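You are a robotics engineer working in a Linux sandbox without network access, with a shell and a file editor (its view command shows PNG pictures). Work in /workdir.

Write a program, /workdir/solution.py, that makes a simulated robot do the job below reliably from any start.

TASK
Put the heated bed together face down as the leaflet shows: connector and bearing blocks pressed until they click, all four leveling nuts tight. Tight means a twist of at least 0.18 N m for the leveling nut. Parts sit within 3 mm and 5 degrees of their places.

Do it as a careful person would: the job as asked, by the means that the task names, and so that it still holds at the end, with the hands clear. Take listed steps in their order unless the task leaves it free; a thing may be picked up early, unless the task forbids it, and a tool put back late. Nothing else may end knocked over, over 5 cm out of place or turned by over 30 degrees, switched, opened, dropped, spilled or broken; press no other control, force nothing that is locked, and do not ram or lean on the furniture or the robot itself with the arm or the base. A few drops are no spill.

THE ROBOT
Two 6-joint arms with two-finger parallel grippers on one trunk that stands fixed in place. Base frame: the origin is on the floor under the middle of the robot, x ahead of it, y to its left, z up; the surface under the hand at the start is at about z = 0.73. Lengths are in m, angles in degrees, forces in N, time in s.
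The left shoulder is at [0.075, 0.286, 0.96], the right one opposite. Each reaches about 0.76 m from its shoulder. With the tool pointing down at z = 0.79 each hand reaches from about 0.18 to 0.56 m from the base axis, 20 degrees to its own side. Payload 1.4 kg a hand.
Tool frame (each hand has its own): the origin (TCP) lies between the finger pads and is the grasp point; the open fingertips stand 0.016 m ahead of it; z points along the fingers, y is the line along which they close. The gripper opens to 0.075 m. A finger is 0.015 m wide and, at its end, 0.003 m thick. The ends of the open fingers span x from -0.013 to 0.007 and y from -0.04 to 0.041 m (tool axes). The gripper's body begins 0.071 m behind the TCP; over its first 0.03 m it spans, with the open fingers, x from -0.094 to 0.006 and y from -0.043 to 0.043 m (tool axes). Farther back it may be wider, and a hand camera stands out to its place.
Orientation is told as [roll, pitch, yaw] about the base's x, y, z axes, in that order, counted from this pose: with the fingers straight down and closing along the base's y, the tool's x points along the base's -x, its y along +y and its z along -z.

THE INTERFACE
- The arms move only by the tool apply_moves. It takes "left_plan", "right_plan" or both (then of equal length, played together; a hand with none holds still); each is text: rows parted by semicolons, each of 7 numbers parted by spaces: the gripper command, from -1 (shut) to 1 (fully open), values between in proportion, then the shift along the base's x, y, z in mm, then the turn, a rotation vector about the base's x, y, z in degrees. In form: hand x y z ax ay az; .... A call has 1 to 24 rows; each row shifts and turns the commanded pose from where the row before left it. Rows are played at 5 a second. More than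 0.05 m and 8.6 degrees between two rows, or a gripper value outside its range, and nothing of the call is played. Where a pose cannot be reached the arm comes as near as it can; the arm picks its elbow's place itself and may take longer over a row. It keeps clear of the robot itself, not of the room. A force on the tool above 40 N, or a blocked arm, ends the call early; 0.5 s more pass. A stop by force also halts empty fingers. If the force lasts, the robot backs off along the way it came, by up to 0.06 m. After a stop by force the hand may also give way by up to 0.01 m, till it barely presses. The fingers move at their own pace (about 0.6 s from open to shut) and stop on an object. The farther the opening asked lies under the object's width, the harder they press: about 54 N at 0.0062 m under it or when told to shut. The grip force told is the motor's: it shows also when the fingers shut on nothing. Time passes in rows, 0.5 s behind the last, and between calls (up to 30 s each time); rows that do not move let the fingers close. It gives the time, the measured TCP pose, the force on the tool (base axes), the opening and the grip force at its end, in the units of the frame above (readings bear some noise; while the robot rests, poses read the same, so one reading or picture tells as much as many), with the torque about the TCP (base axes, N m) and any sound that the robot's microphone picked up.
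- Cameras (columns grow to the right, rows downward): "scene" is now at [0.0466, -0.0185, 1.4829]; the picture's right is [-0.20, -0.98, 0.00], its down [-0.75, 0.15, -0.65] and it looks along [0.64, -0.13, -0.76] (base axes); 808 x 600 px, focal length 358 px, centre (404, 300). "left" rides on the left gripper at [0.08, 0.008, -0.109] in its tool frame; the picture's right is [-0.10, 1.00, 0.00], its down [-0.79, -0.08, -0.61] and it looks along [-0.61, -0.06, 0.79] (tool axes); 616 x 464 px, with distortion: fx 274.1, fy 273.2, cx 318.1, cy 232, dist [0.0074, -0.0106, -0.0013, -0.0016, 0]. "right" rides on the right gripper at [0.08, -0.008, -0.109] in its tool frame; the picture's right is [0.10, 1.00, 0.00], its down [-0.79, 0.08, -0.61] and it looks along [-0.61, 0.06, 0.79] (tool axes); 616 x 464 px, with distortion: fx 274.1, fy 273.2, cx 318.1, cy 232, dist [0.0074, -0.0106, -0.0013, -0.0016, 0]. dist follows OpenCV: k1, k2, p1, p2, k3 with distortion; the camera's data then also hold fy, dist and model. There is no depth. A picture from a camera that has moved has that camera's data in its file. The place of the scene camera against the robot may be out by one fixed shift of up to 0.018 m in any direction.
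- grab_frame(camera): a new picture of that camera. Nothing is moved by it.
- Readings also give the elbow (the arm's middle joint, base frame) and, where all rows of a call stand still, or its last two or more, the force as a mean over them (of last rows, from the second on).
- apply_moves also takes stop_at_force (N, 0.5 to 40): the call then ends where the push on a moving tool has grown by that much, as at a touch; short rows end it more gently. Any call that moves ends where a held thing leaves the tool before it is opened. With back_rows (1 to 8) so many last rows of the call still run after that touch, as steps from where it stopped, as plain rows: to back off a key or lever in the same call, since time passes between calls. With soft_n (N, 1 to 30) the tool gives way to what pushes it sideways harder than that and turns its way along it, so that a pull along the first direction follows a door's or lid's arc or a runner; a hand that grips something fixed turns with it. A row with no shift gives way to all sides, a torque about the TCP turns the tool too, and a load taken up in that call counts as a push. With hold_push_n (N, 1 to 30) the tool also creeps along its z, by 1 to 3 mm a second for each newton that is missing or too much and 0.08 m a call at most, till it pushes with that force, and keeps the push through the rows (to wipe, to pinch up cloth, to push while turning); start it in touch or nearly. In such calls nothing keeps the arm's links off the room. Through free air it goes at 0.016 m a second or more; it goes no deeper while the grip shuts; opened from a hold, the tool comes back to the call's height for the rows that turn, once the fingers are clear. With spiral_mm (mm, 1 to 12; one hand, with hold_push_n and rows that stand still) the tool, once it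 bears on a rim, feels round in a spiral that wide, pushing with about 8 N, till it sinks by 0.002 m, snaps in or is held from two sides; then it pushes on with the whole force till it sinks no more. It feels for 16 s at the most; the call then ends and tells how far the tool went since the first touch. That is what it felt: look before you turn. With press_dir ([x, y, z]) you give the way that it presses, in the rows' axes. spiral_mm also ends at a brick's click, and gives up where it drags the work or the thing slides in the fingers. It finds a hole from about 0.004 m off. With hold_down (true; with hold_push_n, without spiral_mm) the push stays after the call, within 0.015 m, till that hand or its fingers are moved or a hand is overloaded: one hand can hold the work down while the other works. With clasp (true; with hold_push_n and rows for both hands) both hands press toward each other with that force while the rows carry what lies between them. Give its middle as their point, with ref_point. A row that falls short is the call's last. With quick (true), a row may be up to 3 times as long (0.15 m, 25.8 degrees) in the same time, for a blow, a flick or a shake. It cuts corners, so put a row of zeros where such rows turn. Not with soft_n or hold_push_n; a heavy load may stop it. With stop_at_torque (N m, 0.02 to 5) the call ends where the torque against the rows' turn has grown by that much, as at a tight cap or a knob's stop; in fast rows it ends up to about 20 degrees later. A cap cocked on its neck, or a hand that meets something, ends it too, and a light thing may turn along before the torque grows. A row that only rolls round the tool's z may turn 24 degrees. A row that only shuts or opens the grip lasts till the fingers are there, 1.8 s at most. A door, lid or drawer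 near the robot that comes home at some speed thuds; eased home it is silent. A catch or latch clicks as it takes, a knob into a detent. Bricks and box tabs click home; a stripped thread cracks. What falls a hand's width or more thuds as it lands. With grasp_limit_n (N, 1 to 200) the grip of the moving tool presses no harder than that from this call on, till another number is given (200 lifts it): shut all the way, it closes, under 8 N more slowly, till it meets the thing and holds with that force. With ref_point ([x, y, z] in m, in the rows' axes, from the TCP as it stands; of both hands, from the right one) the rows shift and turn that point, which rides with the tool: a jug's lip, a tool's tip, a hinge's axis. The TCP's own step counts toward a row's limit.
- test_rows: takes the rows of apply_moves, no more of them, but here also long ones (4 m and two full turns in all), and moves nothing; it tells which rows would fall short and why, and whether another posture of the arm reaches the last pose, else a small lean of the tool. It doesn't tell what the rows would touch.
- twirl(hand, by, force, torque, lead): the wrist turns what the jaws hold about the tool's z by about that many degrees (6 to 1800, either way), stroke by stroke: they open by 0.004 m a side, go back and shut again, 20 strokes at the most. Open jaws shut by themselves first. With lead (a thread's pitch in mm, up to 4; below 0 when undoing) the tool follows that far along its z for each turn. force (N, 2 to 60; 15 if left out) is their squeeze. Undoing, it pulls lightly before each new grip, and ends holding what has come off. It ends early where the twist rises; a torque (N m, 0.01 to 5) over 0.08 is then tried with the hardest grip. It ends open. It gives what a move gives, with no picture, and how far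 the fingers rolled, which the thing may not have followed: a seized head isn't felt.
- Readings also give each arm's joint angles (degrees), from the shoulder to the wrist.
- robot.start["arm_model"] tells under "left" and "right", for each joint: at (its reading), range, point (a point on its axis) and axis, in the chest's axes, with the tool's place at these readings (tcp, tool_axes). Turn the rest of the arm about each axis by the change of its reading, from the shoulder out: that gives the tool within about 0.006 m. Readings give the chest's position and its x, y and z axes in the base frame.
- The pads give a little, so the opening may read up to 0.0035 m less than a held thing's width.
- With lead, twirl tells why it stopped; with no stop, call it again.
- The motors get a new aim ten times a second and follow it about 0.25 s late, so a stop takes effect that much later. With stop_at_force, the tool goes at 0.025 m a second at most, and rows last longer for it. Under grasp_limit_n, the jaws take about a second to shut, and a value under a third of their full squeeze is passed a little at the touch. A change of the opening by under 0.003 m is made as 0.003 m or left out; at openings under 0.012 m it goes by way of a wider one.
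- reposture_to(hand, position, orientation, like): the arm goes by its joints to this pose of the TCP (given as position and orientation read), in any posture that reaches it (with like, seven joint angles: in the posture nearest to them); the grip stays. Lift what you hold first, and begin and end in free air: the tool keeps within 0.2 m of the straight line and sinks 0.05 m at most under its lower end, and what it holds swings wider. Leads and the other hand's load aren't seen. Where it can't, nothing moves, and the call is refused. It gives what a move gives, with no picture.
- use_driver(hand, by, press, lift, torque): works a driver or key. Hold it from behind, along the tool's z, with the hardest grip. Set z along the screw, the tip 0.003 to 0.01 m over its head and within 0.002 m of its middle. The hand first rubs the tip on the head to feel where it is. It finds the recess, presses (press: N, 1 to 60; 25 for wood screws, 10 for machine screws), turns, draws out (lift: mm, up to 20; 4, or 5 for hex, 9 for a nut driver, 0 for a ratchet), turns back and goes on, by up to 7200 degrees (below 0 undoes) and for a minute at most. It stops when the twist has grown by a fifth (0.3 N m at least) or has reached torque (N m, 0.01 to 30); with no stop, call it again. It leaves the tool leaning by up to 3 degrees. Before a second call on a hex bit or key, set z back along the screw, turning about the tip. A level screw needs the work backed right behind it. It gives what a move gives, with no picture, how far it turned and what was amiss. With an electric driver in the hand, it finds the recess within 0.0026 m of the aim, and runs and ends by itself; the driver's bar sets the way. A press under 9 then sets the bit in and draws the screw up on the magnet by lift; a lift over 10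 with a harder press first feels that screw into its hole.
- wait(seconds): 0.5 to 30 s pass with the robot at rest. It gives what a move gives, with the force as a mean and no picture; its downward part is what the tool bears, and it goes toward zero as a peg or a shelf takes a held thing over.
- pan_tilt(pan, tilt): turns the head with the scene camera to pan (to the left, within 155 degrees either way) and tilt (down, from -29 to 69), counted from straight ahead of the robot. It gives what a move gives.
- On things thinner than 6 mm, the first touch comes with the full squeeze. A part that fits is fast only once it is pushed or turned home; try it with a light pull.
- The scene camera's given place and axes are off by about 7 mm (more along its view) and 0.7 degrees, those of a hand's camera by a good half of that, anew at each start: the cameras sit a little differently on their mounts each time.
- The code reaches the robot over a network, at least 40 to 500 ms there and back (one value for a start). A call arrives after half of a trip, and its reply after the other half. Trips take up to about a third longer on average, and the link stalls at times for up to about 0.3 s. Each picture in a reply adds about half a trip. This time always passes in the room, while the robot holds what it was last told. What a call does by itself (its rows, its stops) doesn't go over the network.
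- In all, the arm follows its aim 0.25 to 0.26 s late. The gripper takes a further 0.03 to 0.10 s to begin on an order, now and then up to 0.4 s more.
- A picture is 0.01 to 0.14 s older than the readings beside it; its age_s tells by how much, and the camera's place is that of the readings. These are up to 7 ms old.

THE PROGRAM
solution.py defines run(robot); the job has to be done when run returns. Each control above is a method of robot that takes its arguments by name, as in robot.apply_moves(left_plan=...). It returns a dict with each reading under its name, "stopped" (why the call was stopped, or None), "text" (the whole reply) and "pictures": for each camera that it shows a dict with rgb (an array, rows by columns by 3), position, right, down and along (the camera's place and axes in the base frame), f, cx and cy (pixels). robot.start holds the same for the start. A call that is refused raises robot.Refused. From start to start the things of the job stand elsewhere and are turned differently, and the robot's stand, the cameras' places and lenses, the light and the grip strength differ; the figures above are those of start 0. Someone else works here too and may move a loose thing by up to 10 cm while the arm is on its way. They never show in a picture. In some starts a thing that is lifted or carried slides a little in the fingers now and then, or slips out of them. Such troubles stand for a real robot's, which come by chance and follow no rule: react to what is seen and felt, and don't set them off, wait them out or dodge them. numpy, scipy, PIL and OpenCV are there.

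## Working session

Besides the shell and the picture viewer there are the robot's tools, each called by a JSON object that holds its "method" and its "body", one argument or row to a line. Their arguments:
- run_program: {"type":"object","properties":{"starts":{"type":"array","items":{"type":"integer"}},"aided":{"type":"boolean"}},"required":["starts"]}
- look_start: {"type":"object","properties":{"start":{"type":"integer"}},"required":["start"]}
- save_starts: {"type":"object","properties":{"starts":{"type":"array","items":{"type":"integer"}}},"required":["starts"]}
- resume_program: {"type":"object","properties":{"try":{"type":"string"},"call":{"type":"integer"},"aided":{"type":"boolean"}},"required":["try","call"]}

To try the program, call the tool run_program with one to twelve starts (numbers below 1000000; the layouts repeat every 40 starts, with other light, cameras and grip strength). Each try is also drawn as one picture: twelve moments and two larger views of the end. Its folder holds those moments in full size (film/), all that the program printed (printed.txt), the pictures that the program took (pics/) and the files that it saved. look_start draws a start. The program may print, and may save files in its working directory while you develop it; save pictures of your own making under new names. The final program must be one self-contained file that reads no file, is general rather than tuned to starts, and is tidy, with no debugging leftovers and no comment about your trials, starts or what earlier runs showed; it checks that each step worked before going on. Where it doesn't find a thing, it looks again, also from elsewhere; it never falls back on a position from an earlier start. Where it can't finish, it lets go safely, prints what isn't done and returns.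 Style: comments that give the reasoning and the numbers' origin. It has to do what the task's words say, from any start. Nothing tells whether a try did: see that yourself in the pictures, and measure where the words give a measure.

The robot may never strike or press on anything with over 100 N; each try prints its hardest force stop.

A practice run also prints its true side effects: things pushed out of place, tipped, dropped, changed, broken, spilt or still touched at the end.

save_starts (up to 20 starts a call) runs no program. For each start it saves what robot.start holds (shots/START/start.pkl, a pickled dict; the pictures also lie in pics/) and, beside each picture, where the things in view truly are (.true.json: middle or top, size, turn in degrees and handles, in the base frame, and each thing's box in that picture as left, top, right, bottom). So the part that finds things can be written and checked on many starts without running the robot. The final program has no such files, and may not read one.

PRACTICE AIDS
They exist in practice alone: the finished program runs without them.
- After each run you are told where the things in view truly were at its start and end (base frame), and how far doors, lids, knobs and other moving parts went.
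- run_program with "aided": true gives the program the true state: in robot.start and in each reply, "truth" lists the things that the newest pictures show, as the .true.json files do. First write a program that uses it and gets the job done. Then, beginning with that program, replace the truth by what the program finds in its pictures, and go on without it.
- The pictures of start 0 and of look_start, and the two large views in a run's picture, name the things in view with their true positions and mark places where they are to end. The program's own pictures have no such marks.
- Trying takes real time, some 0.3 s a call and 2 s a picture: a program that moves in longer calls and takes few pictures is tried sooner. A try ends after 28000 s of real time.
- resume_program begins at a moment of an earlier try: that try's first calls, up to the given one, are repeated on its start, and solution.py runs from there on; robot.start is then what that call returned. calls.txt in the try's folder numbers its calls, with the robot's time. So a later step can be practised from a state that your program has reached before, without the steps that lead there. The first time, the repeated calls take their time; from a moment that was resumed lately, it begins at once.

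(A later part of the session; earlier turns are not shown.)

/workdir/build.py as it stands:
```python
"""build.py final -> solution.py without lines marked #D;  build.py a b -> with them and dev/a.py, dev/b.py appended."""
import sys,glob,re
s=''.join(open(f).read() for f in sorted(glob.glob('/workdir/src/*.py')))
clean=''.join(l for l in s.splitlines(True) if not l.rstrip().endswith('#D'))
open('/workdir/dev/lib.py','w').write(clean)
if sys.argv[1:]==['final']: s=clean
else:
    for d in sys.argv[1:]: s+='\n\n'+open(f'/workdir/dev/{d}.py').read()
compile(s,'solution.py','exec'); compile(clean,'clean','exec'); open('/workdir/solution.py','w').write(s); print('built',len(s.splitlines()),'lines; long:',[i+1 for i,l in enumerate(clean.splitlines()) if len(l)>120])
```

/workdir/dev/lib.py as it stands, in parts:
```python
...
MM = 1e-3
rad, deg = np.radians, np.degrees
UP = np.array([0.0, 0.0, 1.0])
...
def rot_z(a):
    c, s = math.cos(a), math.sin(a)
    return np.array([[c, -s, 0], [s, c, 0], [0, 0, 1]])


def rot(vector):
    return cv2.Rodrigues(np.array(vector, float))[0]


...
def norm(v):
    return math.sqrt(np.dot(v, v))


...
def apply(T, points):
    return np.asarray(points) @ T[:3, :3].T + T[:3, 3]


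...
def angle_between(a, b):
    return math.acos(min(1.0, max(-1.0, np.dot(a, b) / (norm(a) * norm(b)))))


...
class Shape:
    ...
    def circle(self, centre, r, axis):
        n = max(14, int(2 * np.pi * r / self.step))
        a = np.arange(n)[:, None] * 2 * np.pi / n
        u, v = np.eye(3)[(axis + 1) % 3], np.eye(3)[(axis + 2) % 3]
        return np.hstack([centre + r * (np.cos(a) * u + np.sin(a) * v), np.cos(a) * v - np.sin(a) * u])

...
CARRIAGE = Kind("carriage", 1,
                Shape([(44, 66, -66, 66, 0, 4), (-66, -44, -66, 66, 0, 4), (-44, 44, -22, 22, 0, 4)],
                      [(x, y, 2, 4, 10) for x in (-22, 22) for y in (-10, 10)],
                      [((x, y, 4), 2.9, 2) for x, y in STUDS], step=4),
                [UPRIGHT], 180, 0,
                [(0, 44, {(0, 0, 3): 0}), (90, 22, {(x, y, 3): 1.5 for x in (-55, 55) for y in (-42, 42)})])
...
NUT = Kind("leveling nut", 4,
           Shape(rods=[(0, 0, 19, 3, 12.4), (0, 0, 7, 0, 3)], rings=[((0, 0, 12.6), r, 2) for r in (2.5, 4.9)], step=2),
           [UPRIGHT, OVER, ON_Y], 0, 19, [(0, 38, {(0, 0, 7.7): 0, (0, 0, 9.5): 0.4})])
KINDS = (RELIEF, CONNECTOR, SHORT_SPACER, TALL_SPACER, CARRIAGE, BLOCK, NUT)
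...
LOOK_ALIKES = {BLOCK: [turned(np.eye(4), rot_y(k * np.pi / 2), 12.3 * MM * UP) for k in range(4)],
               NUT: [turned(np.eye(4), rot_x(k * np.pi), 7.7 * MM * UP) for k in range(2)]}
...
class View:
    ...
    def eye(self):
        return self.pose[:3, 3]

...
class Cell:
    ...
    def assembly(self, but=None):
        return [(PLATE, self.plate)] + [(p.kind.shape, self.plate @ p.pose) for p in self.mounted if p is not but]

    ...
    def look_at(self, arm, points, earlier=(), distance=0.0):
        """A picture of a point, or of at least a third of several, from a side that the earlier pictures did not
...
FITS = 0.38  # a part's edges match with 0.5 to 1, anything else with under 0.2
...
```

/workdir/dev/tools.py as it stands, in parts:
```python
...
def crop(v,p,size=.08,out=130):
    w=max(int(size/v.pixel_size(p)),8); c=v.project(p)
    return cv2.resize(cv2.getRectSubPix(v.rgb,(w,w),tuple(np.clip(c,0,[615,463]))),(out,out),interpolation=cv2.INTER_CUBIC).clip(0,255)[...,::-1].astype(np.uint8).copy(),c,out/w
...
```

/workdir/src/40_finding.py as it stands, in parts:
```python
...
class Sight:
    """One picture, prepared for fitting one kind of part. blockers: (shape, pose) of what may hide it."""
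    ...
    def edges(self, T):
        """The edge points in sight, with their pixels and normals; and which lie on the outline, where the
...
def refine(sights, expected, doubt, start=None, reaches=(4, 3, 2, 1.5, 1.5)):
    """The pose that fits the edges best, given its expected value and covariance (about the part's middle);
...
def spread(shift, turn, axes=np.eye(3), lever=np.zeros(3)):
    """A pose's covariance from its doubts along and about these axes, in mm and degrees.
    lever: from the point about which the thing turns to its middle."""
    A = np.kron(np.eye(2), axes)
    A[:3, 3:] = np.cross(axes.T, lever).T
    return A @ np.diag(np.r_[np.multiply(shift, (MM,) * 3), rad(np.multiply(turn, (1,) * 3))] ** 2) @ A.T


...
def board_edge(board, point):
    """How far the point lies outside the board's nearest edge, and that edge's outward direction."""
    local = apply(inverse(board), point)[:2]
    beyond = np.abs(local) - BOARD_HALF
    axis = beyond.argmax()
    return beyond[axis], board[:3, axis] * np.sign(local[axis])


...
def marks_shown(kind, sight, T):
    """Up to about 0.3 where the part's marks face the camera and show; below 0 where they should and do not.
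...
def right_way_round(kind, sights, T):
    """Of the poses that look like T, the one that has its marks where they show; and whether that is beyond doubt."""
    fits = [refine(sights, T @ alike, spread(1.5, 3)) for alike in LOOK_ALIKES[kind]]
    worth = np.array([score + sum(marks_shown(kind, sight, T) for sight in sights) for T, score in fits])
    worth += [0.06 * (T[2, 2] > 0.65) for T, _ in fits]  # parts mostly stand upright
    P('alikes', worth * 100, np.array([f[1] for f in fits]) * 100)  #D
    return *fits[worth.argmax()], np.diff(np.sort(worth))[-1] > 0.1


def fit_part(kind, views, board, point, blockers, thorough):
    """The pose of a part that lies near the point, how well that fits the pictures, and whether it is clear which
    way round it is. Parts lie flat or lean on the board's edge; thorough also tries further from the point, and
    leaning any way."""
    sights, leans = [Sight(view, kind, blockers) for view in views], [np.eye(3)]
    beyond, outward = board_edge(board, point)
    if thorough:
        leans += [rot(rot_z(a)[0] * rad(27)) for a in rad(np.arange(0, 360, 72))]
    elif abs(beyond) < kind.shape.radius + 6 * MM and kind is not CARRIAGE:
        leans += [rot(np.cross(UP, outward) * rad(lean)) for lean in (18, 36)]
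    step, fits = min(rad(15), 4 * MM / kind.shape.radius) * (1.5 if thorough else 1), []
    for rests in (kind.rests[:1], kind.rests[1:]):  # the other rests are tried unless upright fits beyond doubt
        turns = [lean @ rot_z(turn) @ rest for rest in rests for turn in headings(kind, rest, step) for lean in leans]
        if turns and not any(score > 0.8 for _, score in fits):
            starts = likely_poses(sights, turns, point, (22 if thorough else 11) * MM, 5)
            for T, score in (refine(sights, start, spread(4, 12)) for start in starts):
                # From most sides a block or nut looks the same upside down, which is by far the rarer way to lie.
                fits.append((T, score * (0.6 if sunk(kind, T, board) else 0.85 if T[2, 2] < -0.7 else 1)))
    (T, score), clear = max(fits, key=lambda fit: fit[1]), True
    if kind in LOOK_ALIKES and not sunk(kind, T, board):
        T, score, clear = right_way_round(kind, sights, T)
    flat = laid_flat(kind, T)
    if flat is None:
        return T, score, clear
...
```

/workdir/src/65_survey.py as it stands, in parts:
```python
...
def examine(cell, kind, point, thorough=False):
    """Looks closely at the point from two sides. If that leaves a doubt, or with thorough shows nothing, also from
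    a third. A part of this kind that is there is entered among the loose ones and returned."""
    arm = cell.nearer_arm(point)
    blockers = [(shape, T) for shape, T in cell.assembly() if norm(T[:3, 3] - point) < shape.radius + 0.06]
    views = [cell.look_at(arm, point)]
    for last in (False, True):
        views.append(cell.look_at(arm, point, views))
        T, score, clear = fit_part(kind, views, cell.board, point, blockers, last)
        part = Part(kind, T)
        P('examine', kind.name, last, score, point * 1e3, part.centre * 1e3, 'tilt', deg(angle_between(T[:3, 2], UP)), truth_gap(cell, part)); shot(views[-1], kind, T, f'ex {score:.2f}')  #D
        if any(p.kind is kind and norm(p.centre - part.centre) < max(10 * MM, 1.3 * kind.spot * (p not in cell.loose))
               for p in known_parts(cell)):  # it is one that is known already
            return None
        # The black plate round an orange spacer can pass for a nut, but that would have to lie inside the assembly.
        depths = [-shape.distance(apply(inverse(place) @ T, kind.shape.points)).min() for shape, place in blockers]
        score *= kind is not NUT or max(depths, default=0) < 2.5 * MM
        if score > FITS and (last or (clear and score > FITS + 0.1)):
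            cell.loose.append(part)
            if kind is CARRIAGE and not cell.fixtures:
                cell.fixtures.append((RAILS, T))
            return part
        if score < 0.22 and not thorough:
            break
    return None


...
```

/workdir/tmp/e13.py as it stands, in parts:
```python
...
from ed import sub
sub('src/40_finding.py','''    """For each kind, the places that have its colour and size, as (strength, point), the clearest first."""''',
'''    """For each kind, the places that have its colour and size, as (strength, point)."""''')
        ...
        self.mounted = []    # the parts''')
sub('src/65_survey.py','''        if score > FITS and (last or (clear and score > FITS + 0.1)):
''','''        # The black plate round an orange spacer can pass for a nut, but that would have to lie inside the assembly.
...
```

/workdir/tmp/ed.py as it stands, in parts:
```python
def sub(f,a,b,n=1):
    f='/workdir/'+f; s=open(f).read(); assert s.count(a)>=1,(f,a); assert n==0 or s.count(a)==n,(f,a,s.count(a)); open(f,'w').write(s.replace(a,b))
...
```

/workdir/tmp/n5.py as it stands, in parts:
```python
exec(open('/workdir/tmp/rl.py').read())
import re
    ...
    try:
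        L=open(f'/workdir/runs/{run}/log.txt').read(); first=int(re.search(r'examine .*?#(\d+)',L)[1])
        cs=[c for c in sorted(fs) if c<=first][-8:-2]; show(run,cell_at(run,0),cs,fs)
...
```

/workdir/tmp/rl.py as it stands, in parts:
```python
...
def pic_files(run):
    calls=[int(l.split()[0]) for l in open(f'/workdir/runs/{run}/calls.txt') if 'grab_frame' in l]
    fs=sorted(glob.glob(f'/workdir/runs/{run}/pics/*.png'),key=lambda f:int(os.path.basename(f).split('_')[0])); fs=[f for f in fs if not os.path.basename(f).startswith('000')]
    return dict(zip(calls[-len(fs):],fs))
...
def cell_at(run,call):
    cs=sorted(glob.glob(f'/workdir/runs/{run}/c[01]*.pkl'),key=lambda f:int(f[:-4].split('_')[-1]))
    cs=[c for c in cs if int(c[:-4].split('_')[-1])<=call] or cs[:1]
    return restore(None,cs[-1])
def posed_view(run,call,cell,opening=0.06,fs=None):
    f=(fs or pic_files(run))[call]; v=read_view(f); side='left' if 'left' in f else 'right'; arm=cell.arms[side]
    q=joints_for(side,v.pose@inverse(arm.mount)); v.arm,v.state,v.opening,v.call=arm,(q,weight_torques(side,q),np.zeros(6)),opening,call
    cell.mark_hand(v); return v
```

View /workdir/tmp/m.jpg

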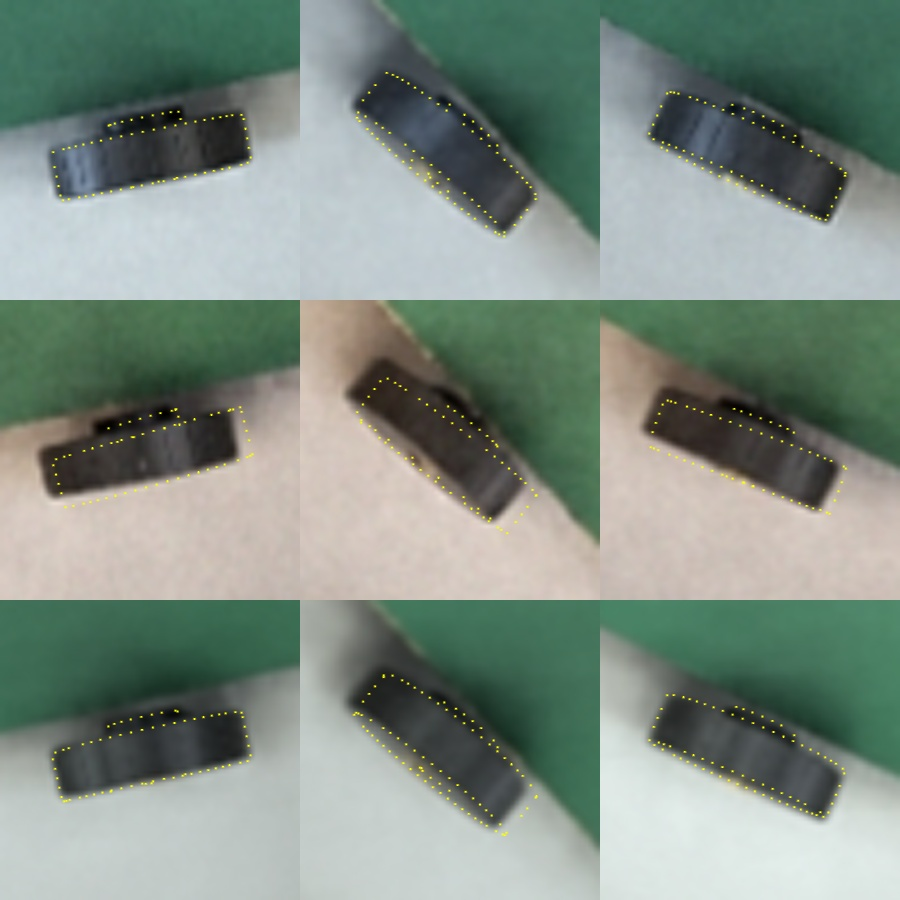

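```bash
cd /workdir; grep -n 'fit_part' src/*.py; cat > tmp/e14.py <<'E'
import sys; sys.path.insert(0,'/workdir/tmp')
from ed import sub
sub('src/40_finding.py','''def fit_part(kind, views, board, point, blockers, thorough):
    """The pose of a part that lies near the point, how well that fits the pictures, and whether it is clear which
    way round it is. Parts lie flat or lean on the board's edge; thorough also tries further from the point, and
    leaning any way."""
    sights, leans = [Sight(view, kind, blockers) for view in views], [np.eye(3)]
    beyond, outward = board_edge(board, point)
    if thorough:
        leans += [rot(rot_z(a)[0] * rad(27)) for a in rad(np.arange(0, 360, 72))]
    elif abs(beyond) < kind.shape.radius + 6 * MM and kind is not CARRIAGE:
        leans += [rot(np.cross(UP, outward) * rad(lean)) for lean in (18, 36)]
''','''def fit_part(kind, views, board, point, blockers, earlier):
    """The pose of a part that lies near the point, how well that fits the pictures, and whether it is clear which
    way round it is. Parts lie flat or lean on the board's edge. earlier: None, or a pose that has left a doubt;
    then the part is also tried further from the point, and leaning any way."""
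    sights, leans, thorough = [Sight(view, kind, blockers) for view in views], [np.eye(3)], earlier is not None
    beyond, outward = board_edge(board, point)
    if thorough:
        leans += [rot(rot_z(a)[0] * rad(27)) for a in rad(np.arange(0, 360, 72))]
    if abs(beyond) < kind.shape.radius + 6 * MM and kind is not CARRIAGE:
        leans += [rot(np.cross(UP, outward) * rad(lean)) for lean in (18, 36, 46)]
''')
sub('src/40_finding.py','''(22 if thorough else 11) * MM, 5)
''','''(22 if thorough else 11) * MM, 5) + [earlier] * thorough
''')
sub('src/40_finding.py','''(T[2, 2] > 0.65) for T, _ in fits]  # parts mostly stand upright''','''(T[2, 2] > 0.6) for T, _ in fits]  # parts mostly stand upright''')
sub('src/65_survey.py','''    views = [cell.look_at(arm, point)]
''','''    views, T = [cell.look_at(arm, point)], None
''')
sub('src/65_survey.py','''point, blockers, last)''','''point, blockers, T)''')
E
python3 tmp/e14.py
cat > tmp/n6.py <<'E'
exec(open('/workdir/tmp/rl.py').read())
_r=right_way_round
def right_way_round(kind,sights,T):
    fits=[refine(sights,T@a,spread(1.5,3)) for a in LOOK_ALIKES[kind]]
    print('      alikes',[(round(float(s),2),round(deg(angle_between(F[:3,2],UP))),round(float(sum(marks_shown(kind,x,F) for x in sights)),2)) for F,s in fits])
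    return _r(kind,sights,T)
tiles=[]
for run,cs,pt in (('046_start34',(111,113,115),(650,-265)),('046_start114',(108,110,112),(645,-267.5)),('046_start234',(109,111,113),(647.5,-265))):
    fs=pic_files(run); cell=cell_at(run,0); p=np.r_[pt,740]*MM
    vs=[posed_view(run,c,cell,0.06,fs) for c in cs]; G=None; print(run)
    for n in (2,3):
        t0=time.process_time(); G,s,cl=fit_part(NUT,vs[:n],cell.board,p,[],G)
        print('  ',n,round(s,2),cl,apply(G,NUT.shape.centre)*1e3,round(deg(angle_between(G[:3,2],UP))),'cpu',round(time.process_time()-t0,1))
    for v in vs:
        im,c,k=crop(v,apply(G,NUT.shape.centre),.06,300)
        for u in (Sight(v,NUT).edges(G)[1]-c)*k+149.5: cv2.circle(im,tuple((u*16).round().astype(int)),8,(0,255,255),-1,cv2.LINE_AA,4)
        tiles.append(im)
cv2.imwrite('/workdir/tmp/m.jpg',np.vstack([np.hstack(tiles[i:i+3]) for i in range(0,9,3)]))
E
OMP_NUM_THREADS=1 timeout 500 python3 -u tmp/n6.py
```

```text
src/40_finding.py:267:def fit_part(kind, views, board, point, blockers, thorough):
src/65_survey.py:26:        T, score, clear = fit_part(kind, views, cell.board, point, blockers, last)
046_start34
      alikes [(0.75, 45, -0.04), (0.67, 134, 0.0)]
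   2 0.75 True [ 651.2 -263.4  743.2] 45 cpu 0.6
      alikes [(0.75, 46, -0.06), (0.66, 134, 0.0)]
   3 0.75 False [ 651.1 -263.4  743.3] 46 cpu 2.8
046_start114
      alikes [(0.81, 46, -0.05), (0.72, 134, 0.0)]
   2 0.81 True [ 648.1 -268.9  744. ] 46 cpu 0.6
      alikes [(0.78, 46, -0.06), (0.72, 133, -0.0)]
   3 0.78 False [ 648.4 -268.5  743.5] 46 cpu 2.6
046_start234
      alikes [(0.74, 45, -0.05), (0.68, 135, 0.0)]
   2 0.74 False [ 651.1 -264.4  744. ] 45 cpu 0.6
      alikes [(0.74, 45, -0.07), (0.66, 135, 0.0)]
   3 0.74 False [ 651.3 -264.5  743.9] 45 cpu 2.9
```

```bash
cd /workdir; cat > tmp/n7.py <<'E'
exec(open('/workdir/tmp/rl.py').read())
import re
old=open('/workdir/src_v12/40_finding.py').read(); old=old[old.index('def right_way_round'):]
old=''.join(l for l in old.splitlines(True) if not l.rstrip().endswith('#D')).replace('right_way_round','rwr_old').replace('def fit_part','def fit_old'); exec(old)
byname={k.name:k for k in KINDS}
for run in sys.argv[1:]:
    try: L=open(f'/workdir/runs/{run}/log.txt').read(); fs=pic_files(run); cell_at(run,0)
    except Exception: continue
    n=d=0
    for m in re.finditer(r'examine (.*?) (False|True) (\S+) \[(.*?)\] \[(.*?)\] tilt (\S+) #(\d+)(.*)',L):
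        kind=byname[m[1]]; p=np.array(m[4].split(),float)*MM; call=int(m[7]); cell=cell_at(run,call); last=m[2]=='True'
        if not last and (abs(board_edge(cell.board,p)[0])>kind.shape.radius+6*MM or kind is CARRIAGE): continue
        cs=[c for c in sorted(fs) if c<=call][-2-last:]; vs=[posed_view(run,c,cell,0.06,fs) for c in cs]
        bl=[(s,T) for s,T in cell.assembly() if norm(T[:3,3]-p)<s.radius+.06]
        A,a,ca=fit_old(kind,vs,cell.board,p,bl,last)
        B,b,cb=fit_part(kind,vs[:2],cell.board,p,bl,None)
        if last: B,b,cb=fit_part(kind,vs,cell.board,p,bl,B)
        n+=1; sh=norm(apply(A,kind.shape.centre)-apply(B,kind.shape.centre))*1e3; an=deg(angle_between(A[:3,2],B[:3,2]))
        if (max(a,b)>.33 and (sh>2.5 or an>8)) or (a>FITS)!=(b>FITS):
            d+=1; print(run,call,kind.name,last,'old',round(a,2),round(deg(angle_between(A[:3,2],UP))),'new',round(b,2),round(deg(angle_between(B[:3,2],UP))),'shift',round(sh,1),'ang',round(an),m[8])
    print(run,'n',n,'differ',d)
E
ls runs | grep -E '^(04[0-3])_' | OMP_NUM_THREADS=1 timeout 570 xargs -n 4 -P 2 python3 -u tmp/n7.py > tmp/n7.out 2>&1; grep -v ' n ' tmp/n7.out | cut -c1-200; grep ' n ' tmp/n7.out | awk '{n+=$3;d+=$5}END{print NR,n,d}'
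```

```text
043_start107 83 tall spacer True old 0.19 29 new 0.34 0 shift 14.9 ang 29  TRUE-mine [-71.4 -11.8 -14. ] tilt 0 yaw 0
30 125 1
```

```bash
cd /workdir; python3 build.py tools farnut; head -20 tmp/mock.py | cut -c1-200; (OMP_NUM_THREADS=1 timeout 500 python3 -u tmp/mock.py 34 > tmp/mock34.out 2>&1 &) ; sleep 1
```

```text
built 3111 lines; long: []
"""dry run of the whole job with perfect perception: finds python errors, reach failures, collisions, time"""
import sys,time,json,glob,pickle,traceback,os
src=''.join(open(f).read() for f in sorted(glob.glob('/workdir/src/*.py')))
exec(src); exec(open('/workdir/dev/tools.py').read())
VERB=os.environ.get('V'); OUT=[]
def P(*a,file='log'):
    if file!='log': return
    if VERB: print(*[round(float(x),2) if isinstance(x,(float,np.floating)) else x for x in a],flush=True)
    if a[0]=='=====': OUT.append(f"{KEY[[k for k in KINDS if k.name==a[2]][0]][:4]}{'' if a[3] else '~'}{a[6][0]}{a[5]:.0f}")
    if a[0]=='===== aside': OUT.append(f'aside:{a[1][:4]}{a[2]:.0f}')
    if a[0]=='drag': OUT.append('DRAG')
    if a[0]=='better place' and a[4] is None: OUT.append(f'<{a[1]:.1f} at {a[3][:2].round()} carr {np.round(a[5],1)}>')
    if a[0]=='===== rake': OUT.append(f'(tilt {a[5]:.0f} past {a[6]:.0f})')
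    if a[0]=='  spanner': OUT.append(f'[{a[1][0]}{a[4]:.0f}/{a[6]-a[7]:.0f}]')
    if a[0]=='TROUBLE': OUT.append(f'\n   TROUBLE({a[1]}; {a[3]})')
def shot(*a,**k): pass
def checkpoint(c,n):
    if sum('TROUBLE' in o for o in OUT)>1: raise KeyError('two troubles')
    if int(n)>=int(os.environ.get('UNTIL',99)): raise StopIteration
def truth_gap(*a): return ''
```

{"method": "run_program", "body": {
  "starts": [34,114,274],
  "aided": true
}}

```text
start 34: the program ran to its end; ended at 384 s after 200 calls; force stops 0; side effects: none; picture: runs/047_start34/film.png
truly, at the start (base frame, m): heated bed plate middle [0.494, -0.024, 0.76], turned 95.0 degrees; strain relief middle [0.376, 0.126, 0.748], turned -45.0 degrees; tall bed spacer middle [0.48, 0.378, 0.739], turned 5.0 degrees; tall bed spacer middle [0.347, 0.06, 0.751], turned 133.0 degrees; short bed spacer middle [0.345, 0.331, 0.748], turned 104.0 degrees; tall bed spacer middle [0.438, 0.208, 0.751], turned -52.0 degrees; bed carriage middle [0.546, 0.214, 0.756], turned -89.0 degrees; heater connector middle [0.439, 0.248, 0.748], turned -129.0 degrees; linear bearing block middle [0.355, 0.002, 0.754], turned 28.0 degrees; linear bearing block middle [0.366, -0.224, 0.754], turned 1.0 degrees; leveling nut middle [0.62, -0.046, 0.748], turned -23.0 degrees; leveling nut middle [0.384, -0.293, 0.748], turned -8.0 degrees; leveling nut middle [0.531, -0.169, 0.748], turned -138.0 degrees; leveling nut middle [0.649, -0.26, 0.746], turned -99.0 degrees; green work board middle [0.489, -0.003, 0.74], turned -89.0 degrees
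truly, at the end (base frame, m): heated bed plate middle [0.446, -0.014, 0.76], turned 106.0 degrees; strain relief middle [0.376, 0.126, 0.748], turned -45.0 degrees; tall bed spacer middle [0.48, 0.378, 0.739], turned 5.0 degrees; tall bed spacer middle [0.347, 0.06, 0.751], turned 133.0 degrees; short bed spacer middle [0.345, 0.331, 0.748], turned 104.0 degrees; tall bed spacer middle [0.438, 0.208, 0.751], turned -52.0 degrees; bed carriage middle [0.546, 0.214, 0.756], turned -89.0 degrees; heater connector middle [0.439, 0.248, 0.748], turned -129.0 degrees; linear bearing block middle [0.27, -0.001, 0.742], turned -1.0 degrees; linear bearing block middle [0.366, -0.224, 0.754], turned 1.0 degrees; leveling nut middle [0.62, -0.046, 0.748], turned -23.0 degrees; leveling nut middle [0.384, -0.293, 0.748], turned -8.0 degrees; leveling nut middle [0.531, -0.169, 0.748], turned -138.0 degrees; leveling nut middle [0.455, -0.319, 0.748], turned -123.0 degrees; orange cloth middle [0.478, 0.516, 0.748], its own corners [[0.584, 0.539, 0.731], [0.477, 0.545, 0.731], [0.412, 0.446, 0.744], [0.52, 0.571, 0.732]], 25% lying open; hex key middle [0.44, 0.82, 0.862], turned -90.0 degrees

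start 114: the program ran to its end; ended at 419 s after 195 calls; force stops 0; side effects: none; picture: runs/047_start114/film.png
truly, at the start (base frame, m): heated bed plate middle [0.494, -0.024, 0.76], turned 95.0 degrees; strain relief middle [0.376, 0.126, 0.748], turned -45.0 degrees; tall bed spacer middle [0.48, 0.378, 0.739], turned 5.0 degrees; tall bed spacer middle [0.347, 0.06, 0.751], turned 133.0 degrees; short bed spacer middle [0.345, 0.331, 0.748], turned 104.0 degrees; tall bed spacer middle [0.438, 0.208, 0.751], turned -52.0 degrees; bed carriage middle [0.546, 0.214, 0.756], turned -89.0 degrees; heater connector middle [0.439, 0.248, 0.748], turned -129.0 degrees; linear bearing block middle [0.355, 0.002, 0.754], turned 28.0 degrees; linear bearing block middle [0.366, -0.224, 0.754], turned 1.0 degrees; leveling nut middle [0.62, -0.046, 0.748], turned -23.0 degrees; leveling nut middle [0.384, -0.293, 0.748], turned -8.0 degrees; leveling nut middle [0.531, -0.169, 0.748], turned -138.0 degrees; leveling nut middle [0.649, -0.26, 0.746], turned -99.0 degrees; orange cloth middle [0.478, 0.516, 0.748], its own corners [[0.584, 0.539, 0.731], [0.477, 0.545, 0.731], [0.412, 0.446, 0.744], [0.52, 0.571, 0.732]], 25% lying open; green work board middle [0.489, -0.003, 0.74], turned -89.0 degrees
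truly, at the end (base frame, m): heated bed plate middle [0.439, -0.017, 0.76], turned 107.0 degrees; strain relief middle [0.376, 0.126, 0.748], turned -45.0 degrees; tall bed spacer middle [0.48, 0.378, 0.739], turned 5.0 degrees; tall bed spacer middle [0.347, 0.06, 0.751], turned 133.0 degrees; short bed spacer middle [0.345, 0.331, 0.748], turned 104.0 degrees; tall bed spacer middle [0.438, 0.208, 0.751], turned -52.0 degrees; bed carriage middle [0.546, 0.214, 0.756], turned -89.0 degrees; heater connector middle [0.439, 0.248, 0.748], turned -129.0 degrees; linear bearing block middle [0.476, -0.31, 0.754], turned 0.0 degrees; linear bearing block middle [0.366, -0.224, 0.754], turned 1.0 degrees; leveling nut middle [0.62, -0.046, 0.748], turned -23.0 degrees; leveling nut middle [0.384, -0.293, 0.748], turned -8.0 degrees; leveling nut middle [0.531, -0.169, 0.748], turned -138.0 degrees; leveling nut middle [0.433, -0.225, 0.748], turned -107.0 degrees; orange cloth middle [0.478, 0.516, 0.748], its own corners [[0.584, 0.539, 0.731], [0.477, 0.545, 0.731], [0.412, 0.446, 0.744], [0.52, 0.571, 0.732]], 25% lying open; red parts tray middle [0.53, 0.74, 0.873], turned -90.0 degrees

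start 274: the program ran to its end; ended at 527 s after 222 calls; force stops 0; side effects: none; picture: runs/047_start274/film.png
truly, at the start (base frame, m): heated bed plate middle [0.494, -0.024, 0.76], turned 95.0 degrees; strain relief middle [0.376, 0.126, 0.748], turned -45.0 degrees; tall bed spacer middle [0.48, 0.378, 0.739], turned 5.0 degrees; tall bed spacer middle [0.347, 0.06, 0.751], turned 133.0 degrees; short bed spacer middle [0.345, 0.331, 0.748], turned 104.0 degrees; tall bed spacer middle [0.438, 0.208, 0.751], turned -52.0 degrees; bed carriage middle [0.546, 0.214, 0.756], turned -89.0 degrees; heater connector middle [0.439, 0.248, 0.748], turned -129.0 degrees; linear bearing block middle [0.355, 0.002, 0.754], turned 28.0 degrees; linear bearing block middle [0.366, -0.224, 0.754], turned 1.0 degrees; leveling nut middle [0.62, -0.046, 0.748], turned -23.0 degrees; leveling nut middle [0.384, -0.293, 0.748], turned -8.0 degrees; leveling nut middle [0.531, -0.169, 0.748], turned -138.0 degrees; leveling nut middle [0.649, -0.26, 0.746], turned -99.0 degrees; orange cloth middle [0.478, 0.516, 0.748], its own corners [[0.584, 0.539, 0.731], [0.477, 0.545, 0.731], [0.412, 0.446, 0.744], [0.52, 0.571, 0.732]], 25% lying open; green work board middle [0.489, -0.003, 0.74], turned -89.0 degrees
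truly, at the end (base frame, m): heated bed plate middle [0.435, -0.015, 0.76], turned 109.0 degrees; strain relief middle [0.376, 0.126, 0.748], turned -45.0 degrees; tall bed spacer middle [0.48, 0.378, 0.739], turned 5.0 degrees; tall bed spacer middle [0.347, 0.06, 0.751], turned 133.0 degrees; short bed spacer middle [0.345, 0.331, 0.748], turned 104.0 degrees; tall bed spacer middle [0.438, 0.208, 0.751], turned -52.0 degrees; bed carriage middle [0.546, 0.214, 0.756], turned -89.0 degrees; heater connector middle [0.439, 0.248, 0.748], turned -129.0 degrees; linear bearing block middle [0.47, -0.311, 0.754], turned 0.0 degrees; linear bearing block middle [0.366, -0.224, 0.754], turned 1.0 degrees; leveling nut middle [0.62, -0.046, 0.748], turned -23.0 degrees; leveling nut middle [0.384, -0.293, 0.748], turned -8.0 degrees; leveling nut middle [0.531, -0.169, 0.748], turned -138.0 degrees; leveling nut middle [0.433, -0.216, 0.748], turned -108.0 degrees; orange cloth middle [0.478, 0.516, 0.748], its own corners [[0.584, 0.539, 0.731], [0.477, 0.545, 0.731], [0.412, 0.446, 0.744], [0.52, 0.571, 0.732]], 25% lying open; red parts tray middle [0.53, 0.74, 0.873], turned -90.0 degrees
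```

```bash
cd /workdir; cat tmp/mock34.out | cut -c1-600; for s in 34 114 274; do echo == $s; sed -n '/650\. \|647\.5\|645\. /,$p' runs/047_start$s/log.txt | grep -v '^TEXT\|SAVED' | cut -c1-200 | grep -E 'nut|plan|TROUBLE|shut|set |look|aside' | head -28; done
```

```text
34 aside:bear2 DRAG <0.5 at [421. -26.] carr [ 0.1 40. ]> relil3 conn~l8 connl2 shorl2 talll1 talll1 talll2 carrl1 blocr1 blocr1 nutr1 [r12/180] nutr2 [r12/180] nutr1 [l12/180] nut~r7 nutr1 [r17/170] | 2441s calls 1111 pics 245 cpu 39
== 34
examine leveling nut False 0.73 [ 650.  -262.5  740. ] [ 650.5 -262.3  745.3] tilt 45.08 #116 TRUE-mine [ 0.9 -0.8  0.7] tilt 46 yaw -0
===== aside bearing block 2.09 left [357.8   0.1 754.3] [272.5  -2.5 730. ]
  shut 25.5 26.0 31.6
   look 0.57 91  moved [-0.2 -0.1 -0.  -0.   0.   0.1] 0 #127 TRUE-mine [-0.7 -1.4  0.7] tilt 0 yaw 0
   look 0.65 55  moved [0. 0. 0. 0. 0. 0.] 1 #131 TRUE-mine [-0.3 -2.1  0.6] tilt 1 yaw 1
  set [-0.4  0.5 -0.4  0.1 -0.2 -1.2]
far nut [ 650.5 -262.3  745.3] False
plan False 6.6 right to [ 465.4 -322.5  754.1] 48.0 tilts 35.33 30.0 cpu 1.07
plan False 6.61 right to [ 465.4 -322.5  754.1] 48.0 tilts 35.33 30.0 cpu 1.09
plan False 6.75 right to [369.  201.4 754.1] 48.0 tilts 38.92 36.0 cpu 1.08
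plan False 6.71 right to [ 465.4 -322.5  754.1] 48.0 tilts 35.33 30.0 cpu 1.09
  take leveling nut 0.66 [ 0.3 -0.8  0.  -0.   0.  -1. ] 0 open 66.1 #163 TRUE-mine [-2.  -0.8  0.7] tilt 46 yaw 0
  take leveling nut 0.63 [ 2.5  0.6  0.  -0.   0.   0.8] 0 open 66.1 #177 TRUE-mine [-4.5 -1.5  0.7] tilt 46 yaw -0
  shut 36.4 38.0 31.2
   look 0.57 0  moved [-1.4  1.2  0.2  0.  -0.  -0.3] 0 #185 TRUE-mine [-2.7 -0.3  0.5] tilt 44 yaw 0
   look 0.48 0  moved [ 0.  -0.5 -0.3  0.  -0.5 -0.1] 7 #189 TRUE-mine [-3.   1.3  1. ] tilt 47 yaw -0
  set [-3.7  1.2 -1.9 -0.   0.9 -0.3]
examine leveling nut False 0.66 [ 466.4 -321.4  756.3] [ 454.8 -321.4  748.2] tilt 0.0 #199 TRUE-mine [-0.3  0.5 -0.2] tilt 0 yaw -0
plan True 1.12 right to [410.1 -83.5 773.8] 0.0 tilts 18.0 18.0 cpu 0.33
plan True 1.13 right to [380.7  22.5 773.8] 0.0 tilts 18.0 18.0 cpu 0.34
plan True 1.78 right to [486.8  51.8 773.8] 0.0 tilts 24.0 24.0 cpu 0.32
plan True 1.23 right to [516.1 -54.2 773.8] 0.0 tilts 18.0 18.0 cpu 0.32
== 114
examine leveling nut False 0.82 [ 645.  -267.5  740. ] [ 647.9 -265.3  744.8] tilt 45.45 #110 TRUE-mine [ 0.6 -0.5  1.2] tilt 46 yaw 0
examine leveling nut True 0.84 [ 645.  -267.5  740. ] [ 647.9 -265.5  744.5] tilt 46.14 #112 TRUE-mine [ 0.5 -0.4  1.5] tilt 46 yaw 0
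===== aside bearing block 2.09 right [355.9  -1.6 754.3] [ 470. -315.  742.]
  shut 31.6 32.0 31.6
   look 0.75 108  moved [-0.2 -0.5 -0.   0.   0.1 -0. ] 0 #122 TRUE-mine [-0.6 -1.1 -0.4] tilt 0 yaw -0
   look 0.21 48  moved [0. 0. 0. 0. 0. 0.] 7 #126 TRUE-mine [  2.3   0.1 -21.1] tilt 2 yaw -0
  set [ 4.1 -0.2 19.1  0.  -0.5  0.1]
far nut [ 647.9 -265.5  744.5] False
plan False 6.83 right to [ 443.2 -226.8  754.1] 48.0 tilts 40.09 36.0 cpu 1.31
plan False 6.83 right to [ 443.2 -226.8  754.1] 48.0 tilts 40.09 36.0 cpu 1.32
plan False 6.92 right to [366.5 198.9 754.1] 48.0 tilts 40.09 36.0 cpu 1.18
plan False 6.92 right to [ 443.2 -226.8  754.1] 48.0 tilts 40.09 36.0 cpu 1.3
  take leveling nut 0.82 [ 0.2 -1.9  0.  -0.  -0.   0.5] 0 open 66.0 #162 TRUE-mine [-0.6  0.1  1.5] tilt 45 yaw 0
  take leveling nut 0.49 [ 1.3  0.1  0.   0.   0.  -1.5] 0 open 66.0 #176 TRUE-mine [-1.9  0.1  1.5] tilt 45 yaw -0
  shut 36.5 38.0 31.9
   look 0.4 0  moved [ 1.1 -0.6 -0.1  0.   0.   0. ] 0 #181 TRUE-mine [-3.2  1.4  1.6] tilt 46 yaw -0
   look 0.35 60  moved [0. 0. 0. 0. 0. 0.] 1 #185 TRUE-mine [-3.  -0.8  1.9] tilt 47 yaw -0
  set [-2.7 -1.3 -2.6 -0.1  0.9  0.1]
examine leveling nut False 0.71 [ 445.  -226.9  755.6] [ 431.1 -229.8  748.2] tilt 0.0 #194 TRUE-mine [ 0.9  0.4 -0.2] tilt 0 yaw -0
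plan True 1.13 right to [402.7 -89.8 773.8] 0.0 tilts 18.0 18.0 cpu 0.33
plan True 1.13 right to [371.4  15.7 773.8] 0.0 tilts 18.0 18.0 cpu 0.33
plan True 1.56 right to [476.9  46.9 773.8] 0.0 tilts 18.0 18.0 cpu 0.32
plan True 1.22 right to [508.1 -58.5 773.8] 0.0 tilts 18.0 18.0 cpu 0.31
== 274
examine leveling nut False 0.54 [ 647.5 -262.5  740. ] [ 650.3 -263.4  746.3] tilt 45.37 #121 TRUE-mine [ 0.3  0.1 -0.3] tilt 46 yaw -0
examine leveling nut True 0.64 [ 647.5 -262.5  740. ] [ 649.8 -263.3  745.7] tilt 47.37 #123 TRUE-mine [0.9 0.2 0.3] tilt 46 yaw -0
spots leveling nut [(0.93, 533, -173), (0.89, 623, -50), (0.89, 385, -295), (0.37, 648, -263), (0.26, 350, -418), (0.26, 305, -390)]
===== aside bearing block 2.09 right [390.8 -28.9 754.3] [ 470. -315.  742.]
  shut 31.6 32.0 31.5
   look 0.73 75  moved [ 0.4 -0.   0.  -0.   0.1 -0. ] 0 #150 TRUE-mine [-0.8 -1.   0.9] tilt 0 yaw 0
   look 0.84 40  moved [0. 0. 0. 0. 0. 0.] 1 #154 TRUE-mine [ 1.8  0.1 -0. ] tilt 0 yaw 1
  set [-0.6 -0.5 -0.2  0.2  0.6 -0. ]
far nut [ 649.8 -263.3  745.7] False
plan False 6.79 right to [ 443.2 -216.8  754.1] 48.0 tilts 38.96 36.0 cpu 1.26
plan False 6.79 right to [ 443.2 -216.8  754.1] 48.0 tilts 38.96 36.0 cpu 1.26
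plan False 6.87 right to [366.5 198.9 754.1] 48.0 tilts 38.96 36.0 cpu 1.21
plan False 6.88 right to [ 443.2 -216.8  754.1] 48.0 tilts 38.96 36.0 cpu 1.07
  take leveling nut 0.8 [-1.4 -1.3  0.   0.  -0.  -0.6] 0 open 65.9 #184 TRUE-mine [-2.6 -2.4  0.3] tilt 46 yaw 0
  take leveling nut 0.62 [ 3.4 -2.1  0.2  0.  -0.  -0. ] 0 open 65.9 #201 TRUE-mine [-6.1 -0.4  0.1] tilt 46 yaw 0
  shut 36.7 38.0 31.6
   look 0.48 0  moved [-0.8  1.3  0.2 -0.  -0.1 -0. ] 0 #205 TRUE-mine [-4.8 -0.5 -0.1] tilt 46 yaw 0
   look 0.46 67  moved [-0.  -0.5 -0.3  0.1 -0.1 -0.1] 1 #209 TRUE-mine [-4.7 -1.6  1.2] tilt 46 yaw 0
  set [-2.2 -0.3 -2.  -0.1  0.5  0.2]
examine leveling nut False 0.72 [ 445.5 -215.9  756.2] [ 432.9 -218.4  748.2] tilt 0.0 #221 TRUE-mine [-1.9  0.5 -0.2] tilt 0 yaw 0
plan True 1.13 right to [401.1 -86.3 773.8] 0.0 tilts 18.0 18.0 cpu 0.37
plan True 1.13 right to [366.9  18.3 773.8] 0.0 tilts 18.0 18.0 cpu 0.38
plan True 1.5 right to [471.5  52.4 773.8] 0.0 tilts 18.0 18.0 cpu 0.37
plan True 1.21 right to [505.6 -52.2 773.8] 0.0 tilts 18.0 18.0 cpu 0.36
```

```bash
cd /workdir; python3 tmp/pp.py 047_start114 3 0.8 120 122 126; grep -n -B8 -A8 '#126' runs/047_start114/log.txt | cut -c1-220; sed -n 1,130p src/80_fitting.py; sed -n 195,222p src/80_fitting.py
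```

```text
[122, 126]
28-examine leveling nut True 0.84 [ 645.  -267.5  740. ] [ 647.9 -265.5  744.5] tilt 46.14 #112 TRUE-mine [ 0.5 -0.4  1.5] tilt 46 yaw 0
29-SAVED c00_112 call 112 cpu 16.23
30-better place 8.4 2.57 [494.3 -29.3 748.8] [-54.3   4.3   0.    0.    0.    7.5] [np.float64(0.15396734012388388), np.float64(1.5393678127180799)]
31-===== aside bearing block 2.09 right [355.9  -1.6 754.3] [ 470. -315.  742.]
32-  take bearing block 0.67 [-0.1  0.  -0.  -0.   0.   0.8] 137 open 60.0 #116 TRUE-mine [-0.4 -1.2 -0.3] tilt 0 yaw -0
33-  take bearing block 0.6 [ 0.3  0.1  0.  -0.   0.  -0.6] 98 open 60.0 #119 TRUE-mine [-0.7 -1.1 -0.3] tilt 0 yaw 1
34-  shut 31.6 32.0 31.6
35-   look 0.75 108  moved [-0.2 -0.5 -0.   0.   0.1 -0. ] 0 #122 TRUE-mine [-0.6 -1.1 -0.4] tilt 0 yaw -0
36:   look 0.21 48  moved [0. 0. 0. 0. 0. 0.] 7 #126 TRUE-mine [  2.3   0.1 -21.1] tilt 2 yaw -0
37-  set [ 4.1 -0.2 19.1  0.  -0.5  0.1]
38-alikes [95.5 49.8 38.6 45.6] [67.3 62.  63.7 62.2]
39-examine bearing block False 0.67 [ 474.  -315.2  773.4] [ 473.8 -315.3  754.3] tilt 0.0 #138 TRUE-mine [ 2.1  0.8 -0.3] tilt 0 yaw -0
40-better place 8.41 1.88 [494.5 -28.6 748.8] [-54.5   3.6   0.    0.    0.    7.5] [np.float64(0.15457619795030414), np.float64(1.5398461993293937)]
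41-drag -1.16 right 1 [53.8 56.2 24.8] 16.0
42-  dragged 4.0 [4.7, 1.6, -2.1] [-3.5 -0.1  0.   0.   0.  -0.1]
43-better place 0.65 0.65 [439.6 -21.5 748.8] None [np.float64(0.16406891708893281), np.float64(1.4669354353770199)]
44-far nut [ 647.9 -265.5  744.5] False


# ---------------------------------------------------------------------------
# Putting a part on. The holes are at most half a mm wider than their pegs, and
# cameras and pulses are good to about one; the pegs' round tips and a search
# make up the rest.
# ---------------------------------------------------------------------------

# Where to try, in steps along and across the camera's line of sight. A single picture tells least along it.
SEARCH = [(0, 0), (0, 0), (1, 0), (-1, 0), (0.5, 0.8), (0.5, -0.8), (-0.5, 0.8), (-0.5, -0.8), (2, 0), (-2, 0), (0, 0)]


def off_seat(hold, seat, **options):
    """Looks how far the part, which bears on the assembly, is from its seat."""
    hold.cell.gauge.loosen(0.4 * MM, rad(0.2))
    at = difference(hold.look(strained=True, at_plate=True, **options), hold.cell.plate @ seat)
    P('  at', sighted(hold, at), 'read', sighted(hold, difference(hold.pose, hold.cell.plate @ seat))[:3], hold.arm.reading('force'))  #D
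    return at


def line_up(hold, entry, within):
    """Brings the part to where the shoulder alone lowers it to the entry, a pose on the plate, by turns looking
    and pulsing. within: the allowed miss across (mm), in lean and in turn (degrees). Gives how high it hangs."""
    cell, arm, within = hold.cell, hold.arm, np.r_[within[0] * MM, rad(within[1:])]
    short = (cell.plate @ entry)[2, 3] + 5 * MM - hold.pose[2, 3]
    if short > 2 * MM:
        hold.lift(short)
    if arm.adrift:
        arm.anchor(arm.q)
    for attempt in range(7):
        hold.look(slid=not attempt, at_plate=True)
        if hold.view.on_plate is None and attempt > 2:
            raise Trouble("the bed plate is no longer where it was")
        target = cell.plate @ entry
        tool = hold.tool_for(target)
        if not attempt and not hold.suits(tool, Terrain(cell.things())):
            raise Trouble(f"the {hold.kind.name} has shifted too far in the fingers")
        shoulder, gap = arm.levers(hold.point)[:, 1], difference(target, hold.pose)
        miss = shoulder * gap[2] / shoulder[2] - gap
        # After three rounds, anything will do from where the search still has a chance.
        allowed, sunken = (1.3 * within, 0) if attempt < 3 else (within + np.r_[2 * MM, rad([2, 1.5])], 2.5 * MM)
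        near = np.array([norm(miss[:2]), norm(miss[3:5]), abs(miss[5])]) < allowed
        if near.all() and -8 * MM < gap[2] < sunken and hold.view.on_plate is not None:
            P('  try', hold.arm.reply['time'], 'looks', attempt + 1, 'miss', sighted(hold, miss), 'height', -gap[2] * 1e3)  #D
            return -gap[2]
        if attempt in (0, 1, 3, 4) and (not near[1] or norm(gap[:3]) > 25 * MM):
            # A glide strays by up to a centimetre, so it keeps well above the pegs.
            if -gap[2] < 10 * MM:
                hold.lift(gap[2] + 14 * MM)
            straight(arm, hold.tool_for(moved(target, shoulder * 14 * MM / shoulder[2])), 5 * MM)
        arm.aim(tool, hold.point, within, (1.5 * MM, 6 * MM), 7)
    raise Trouble(f"the hand does not get the {hold.kind.name} over its place")


def feel_top(hold, seat, top):
    """For parts that sink only some 4 mm as they go on, which a picture alone does not tell for sure. Sets the part
    on the very top of its pegs, that many mm over its seat, 4.5 mm beside the holes: along the closing line, so
    that it does not swing in the fingers. Gives the height at which it is seen there, to compare later looks with."""
    cell, terrain = hold.cell, Terrain(hold.cell.things())
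    closing = cell.plate[:3, :3].T @ unit(hold.arm.tool()[:3, 1] * (1, 1, 0))
    places = [shifted(seat, (aside * closing + top * UP) * MM) for aside in (4.5, -4.5)]
    tools = [hold.tool_for(cell.plate @ T) for T in places]
    costs = np.minimum(posture_costs(hold.arm, np.array(tools)), 9) - 200 * terrain.room(tools, hold.carry.width)
    for _ in range(2):
        hold.arm.lower(line_up(hold, places[costs.argmin()], (1, 2, 3)) + 8 * MM, hold.point)
        at = off_seat(hold, seat)[:3]
        if hold.view.on_plate and 3 * MM < abs(at @ cell.plate[:3, :3] @ closing) < 6.5 * MM:
            slide = hold.misjudged(at - top * MM * UP, (np.inf, np.inf, 0.5))
            hold.correct(slide)
            hold.felt = True
            return (at + slide)[2] / MM
    return top


def start_on(hold, seat, entry, deep, pitch, within, twist=0):
    """Lowers the part here and there over its seat until it has gone on. All in mm and degrees.
    entry: how high over its seat it meets the peg. deep: how far it has sunk from there once it has found the way.
    pitch: the step of the search. within: as in line_up. twist: of the wobble."""
    arm, entry, deep = hold.arm, entry * MM, deep * MM
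    along = hold.cell.plate[:3, :3].T @ unit((hold.pose - arm.camera())[:3, 3] * (1, 1, 0))
    for i, (ahead, aside) in enumerate(np.array(SEARCH) * pitch * MM):
        height = line_up(hold, shifted(seat, ahead * along + aside * np.cross(UP, along) + entry * UP), within)
        command = arm.lower(height + deep + 7 * MM, hold.point)  # presses with 3 to 5 N
        for size in rad([1.2, 2.5]):
            if hold.pose[2, 3] > (hold.cell.plate @ seat)[2, 3] + entry - deep - 2 * MM:
                arm.wobble(command, size, rad(twist) + size / 2)
        if hold.snapped:
            return
        at = off_seat(hold, seat)[:3]
        slide = hold.misjudged(at, (0.8, 0.8, np.inf))  # supposing that it is on the peg
        if norm(at[:2]) < 5 * MM and at[2] + slide[2] < entry - deep:
            hold.correct(slide)
            return
        if norm(at[:2]) < 5 * MM and i == 0 and not hold.felt and at[2] > entry - 0.7 * deep:
            hold.correct(hold.misjudged(at - entry * UP, (np.inf, np.inf, 1)))
    raise Trouble(f"the {hold.kind.name} does not go on")


def slide_home(hold, seat):
    """Down the stud, 12 mm at a time, and at last 3 mm more than is left, which presses with about 2 N."""
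    height = hold.part.pose[2, 3] - (hold.cell.plate @ seat)[2, 3]
    while height > 14 * MM:
        hold.lift(-12 * MM)
        height = min(off_seat(hold, seat, slid=True)[2], height - 6 * MM)
    hold.lift(-height - 3 * MM)


def press(arm, point):
    """Bears straight down at a point of the tool, harder and harder until something is heard. Beyond some 28 N the
    robot soon takes the arm for blocked and eases off, so the last two pushes are only brief ones."""
    start, earlier = arm.q, len(arm.sounds)
    for force in (10, 16, 22, 28, 34, 41):
        command = start + arm.strain(-force * UP, point)
        going = arm.play([start + arm.strain((3 - force) * UP, point), command, command])
        P('  press', force, going, arm.reading('force'), deg(arm.q - start), arm.sounds[earlier:])  #D
        if arm.sounds[earlier:] or (not going and "blocked" not in arm.reply["stopped"]):
            break
    if going:
        arm.play([arm.q + share * (command - arm.q) for share in (0.6, 0.3, 0)])


def press_in(hold):
    if not hold.snapped:
        press(hold.arm, hold.point)
    return hold.snapped


# The studs' round tips end 31 mm over the plate and bear from about 29.5 mm; the relief's pin and the socket are
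# 7 mm high, the carriage's pins 6 mm.



def seated(kind, seat):
    """The entry for a part that has just been put on."""
    part = Part(kind, seat)
    part.raised = START_HEIGHTS.get(kind, 0.0)
    return part


def put_on(hold, seat, fit):
    """Carries the part to its seat on the plate, fits it and lets go. Gives its entry among the mounted."""
    cell = hold.cell
    pegs = max(seat[2, 3] + 7 * MM, 31 * MM * (hold.kind is not CONNECTOR))
    hold.travel(hold.tool_for(shifted(cell.plate @ seat, (pegs - seat[2, 3] + 17 * MM) * UP)))
    part = seated(hold.kind, seat)
    try:
        fit(hold, seat)
    except Trouble:
        if not hold.snapped:
            raise
    if hold.snapped:
        part.raised, part.tight = 0.0, True
    cell.mounted.append(part)
    hold.let_go()
    cell.gauge.loosen(1 * MM, rad(0.5))
    return part
```

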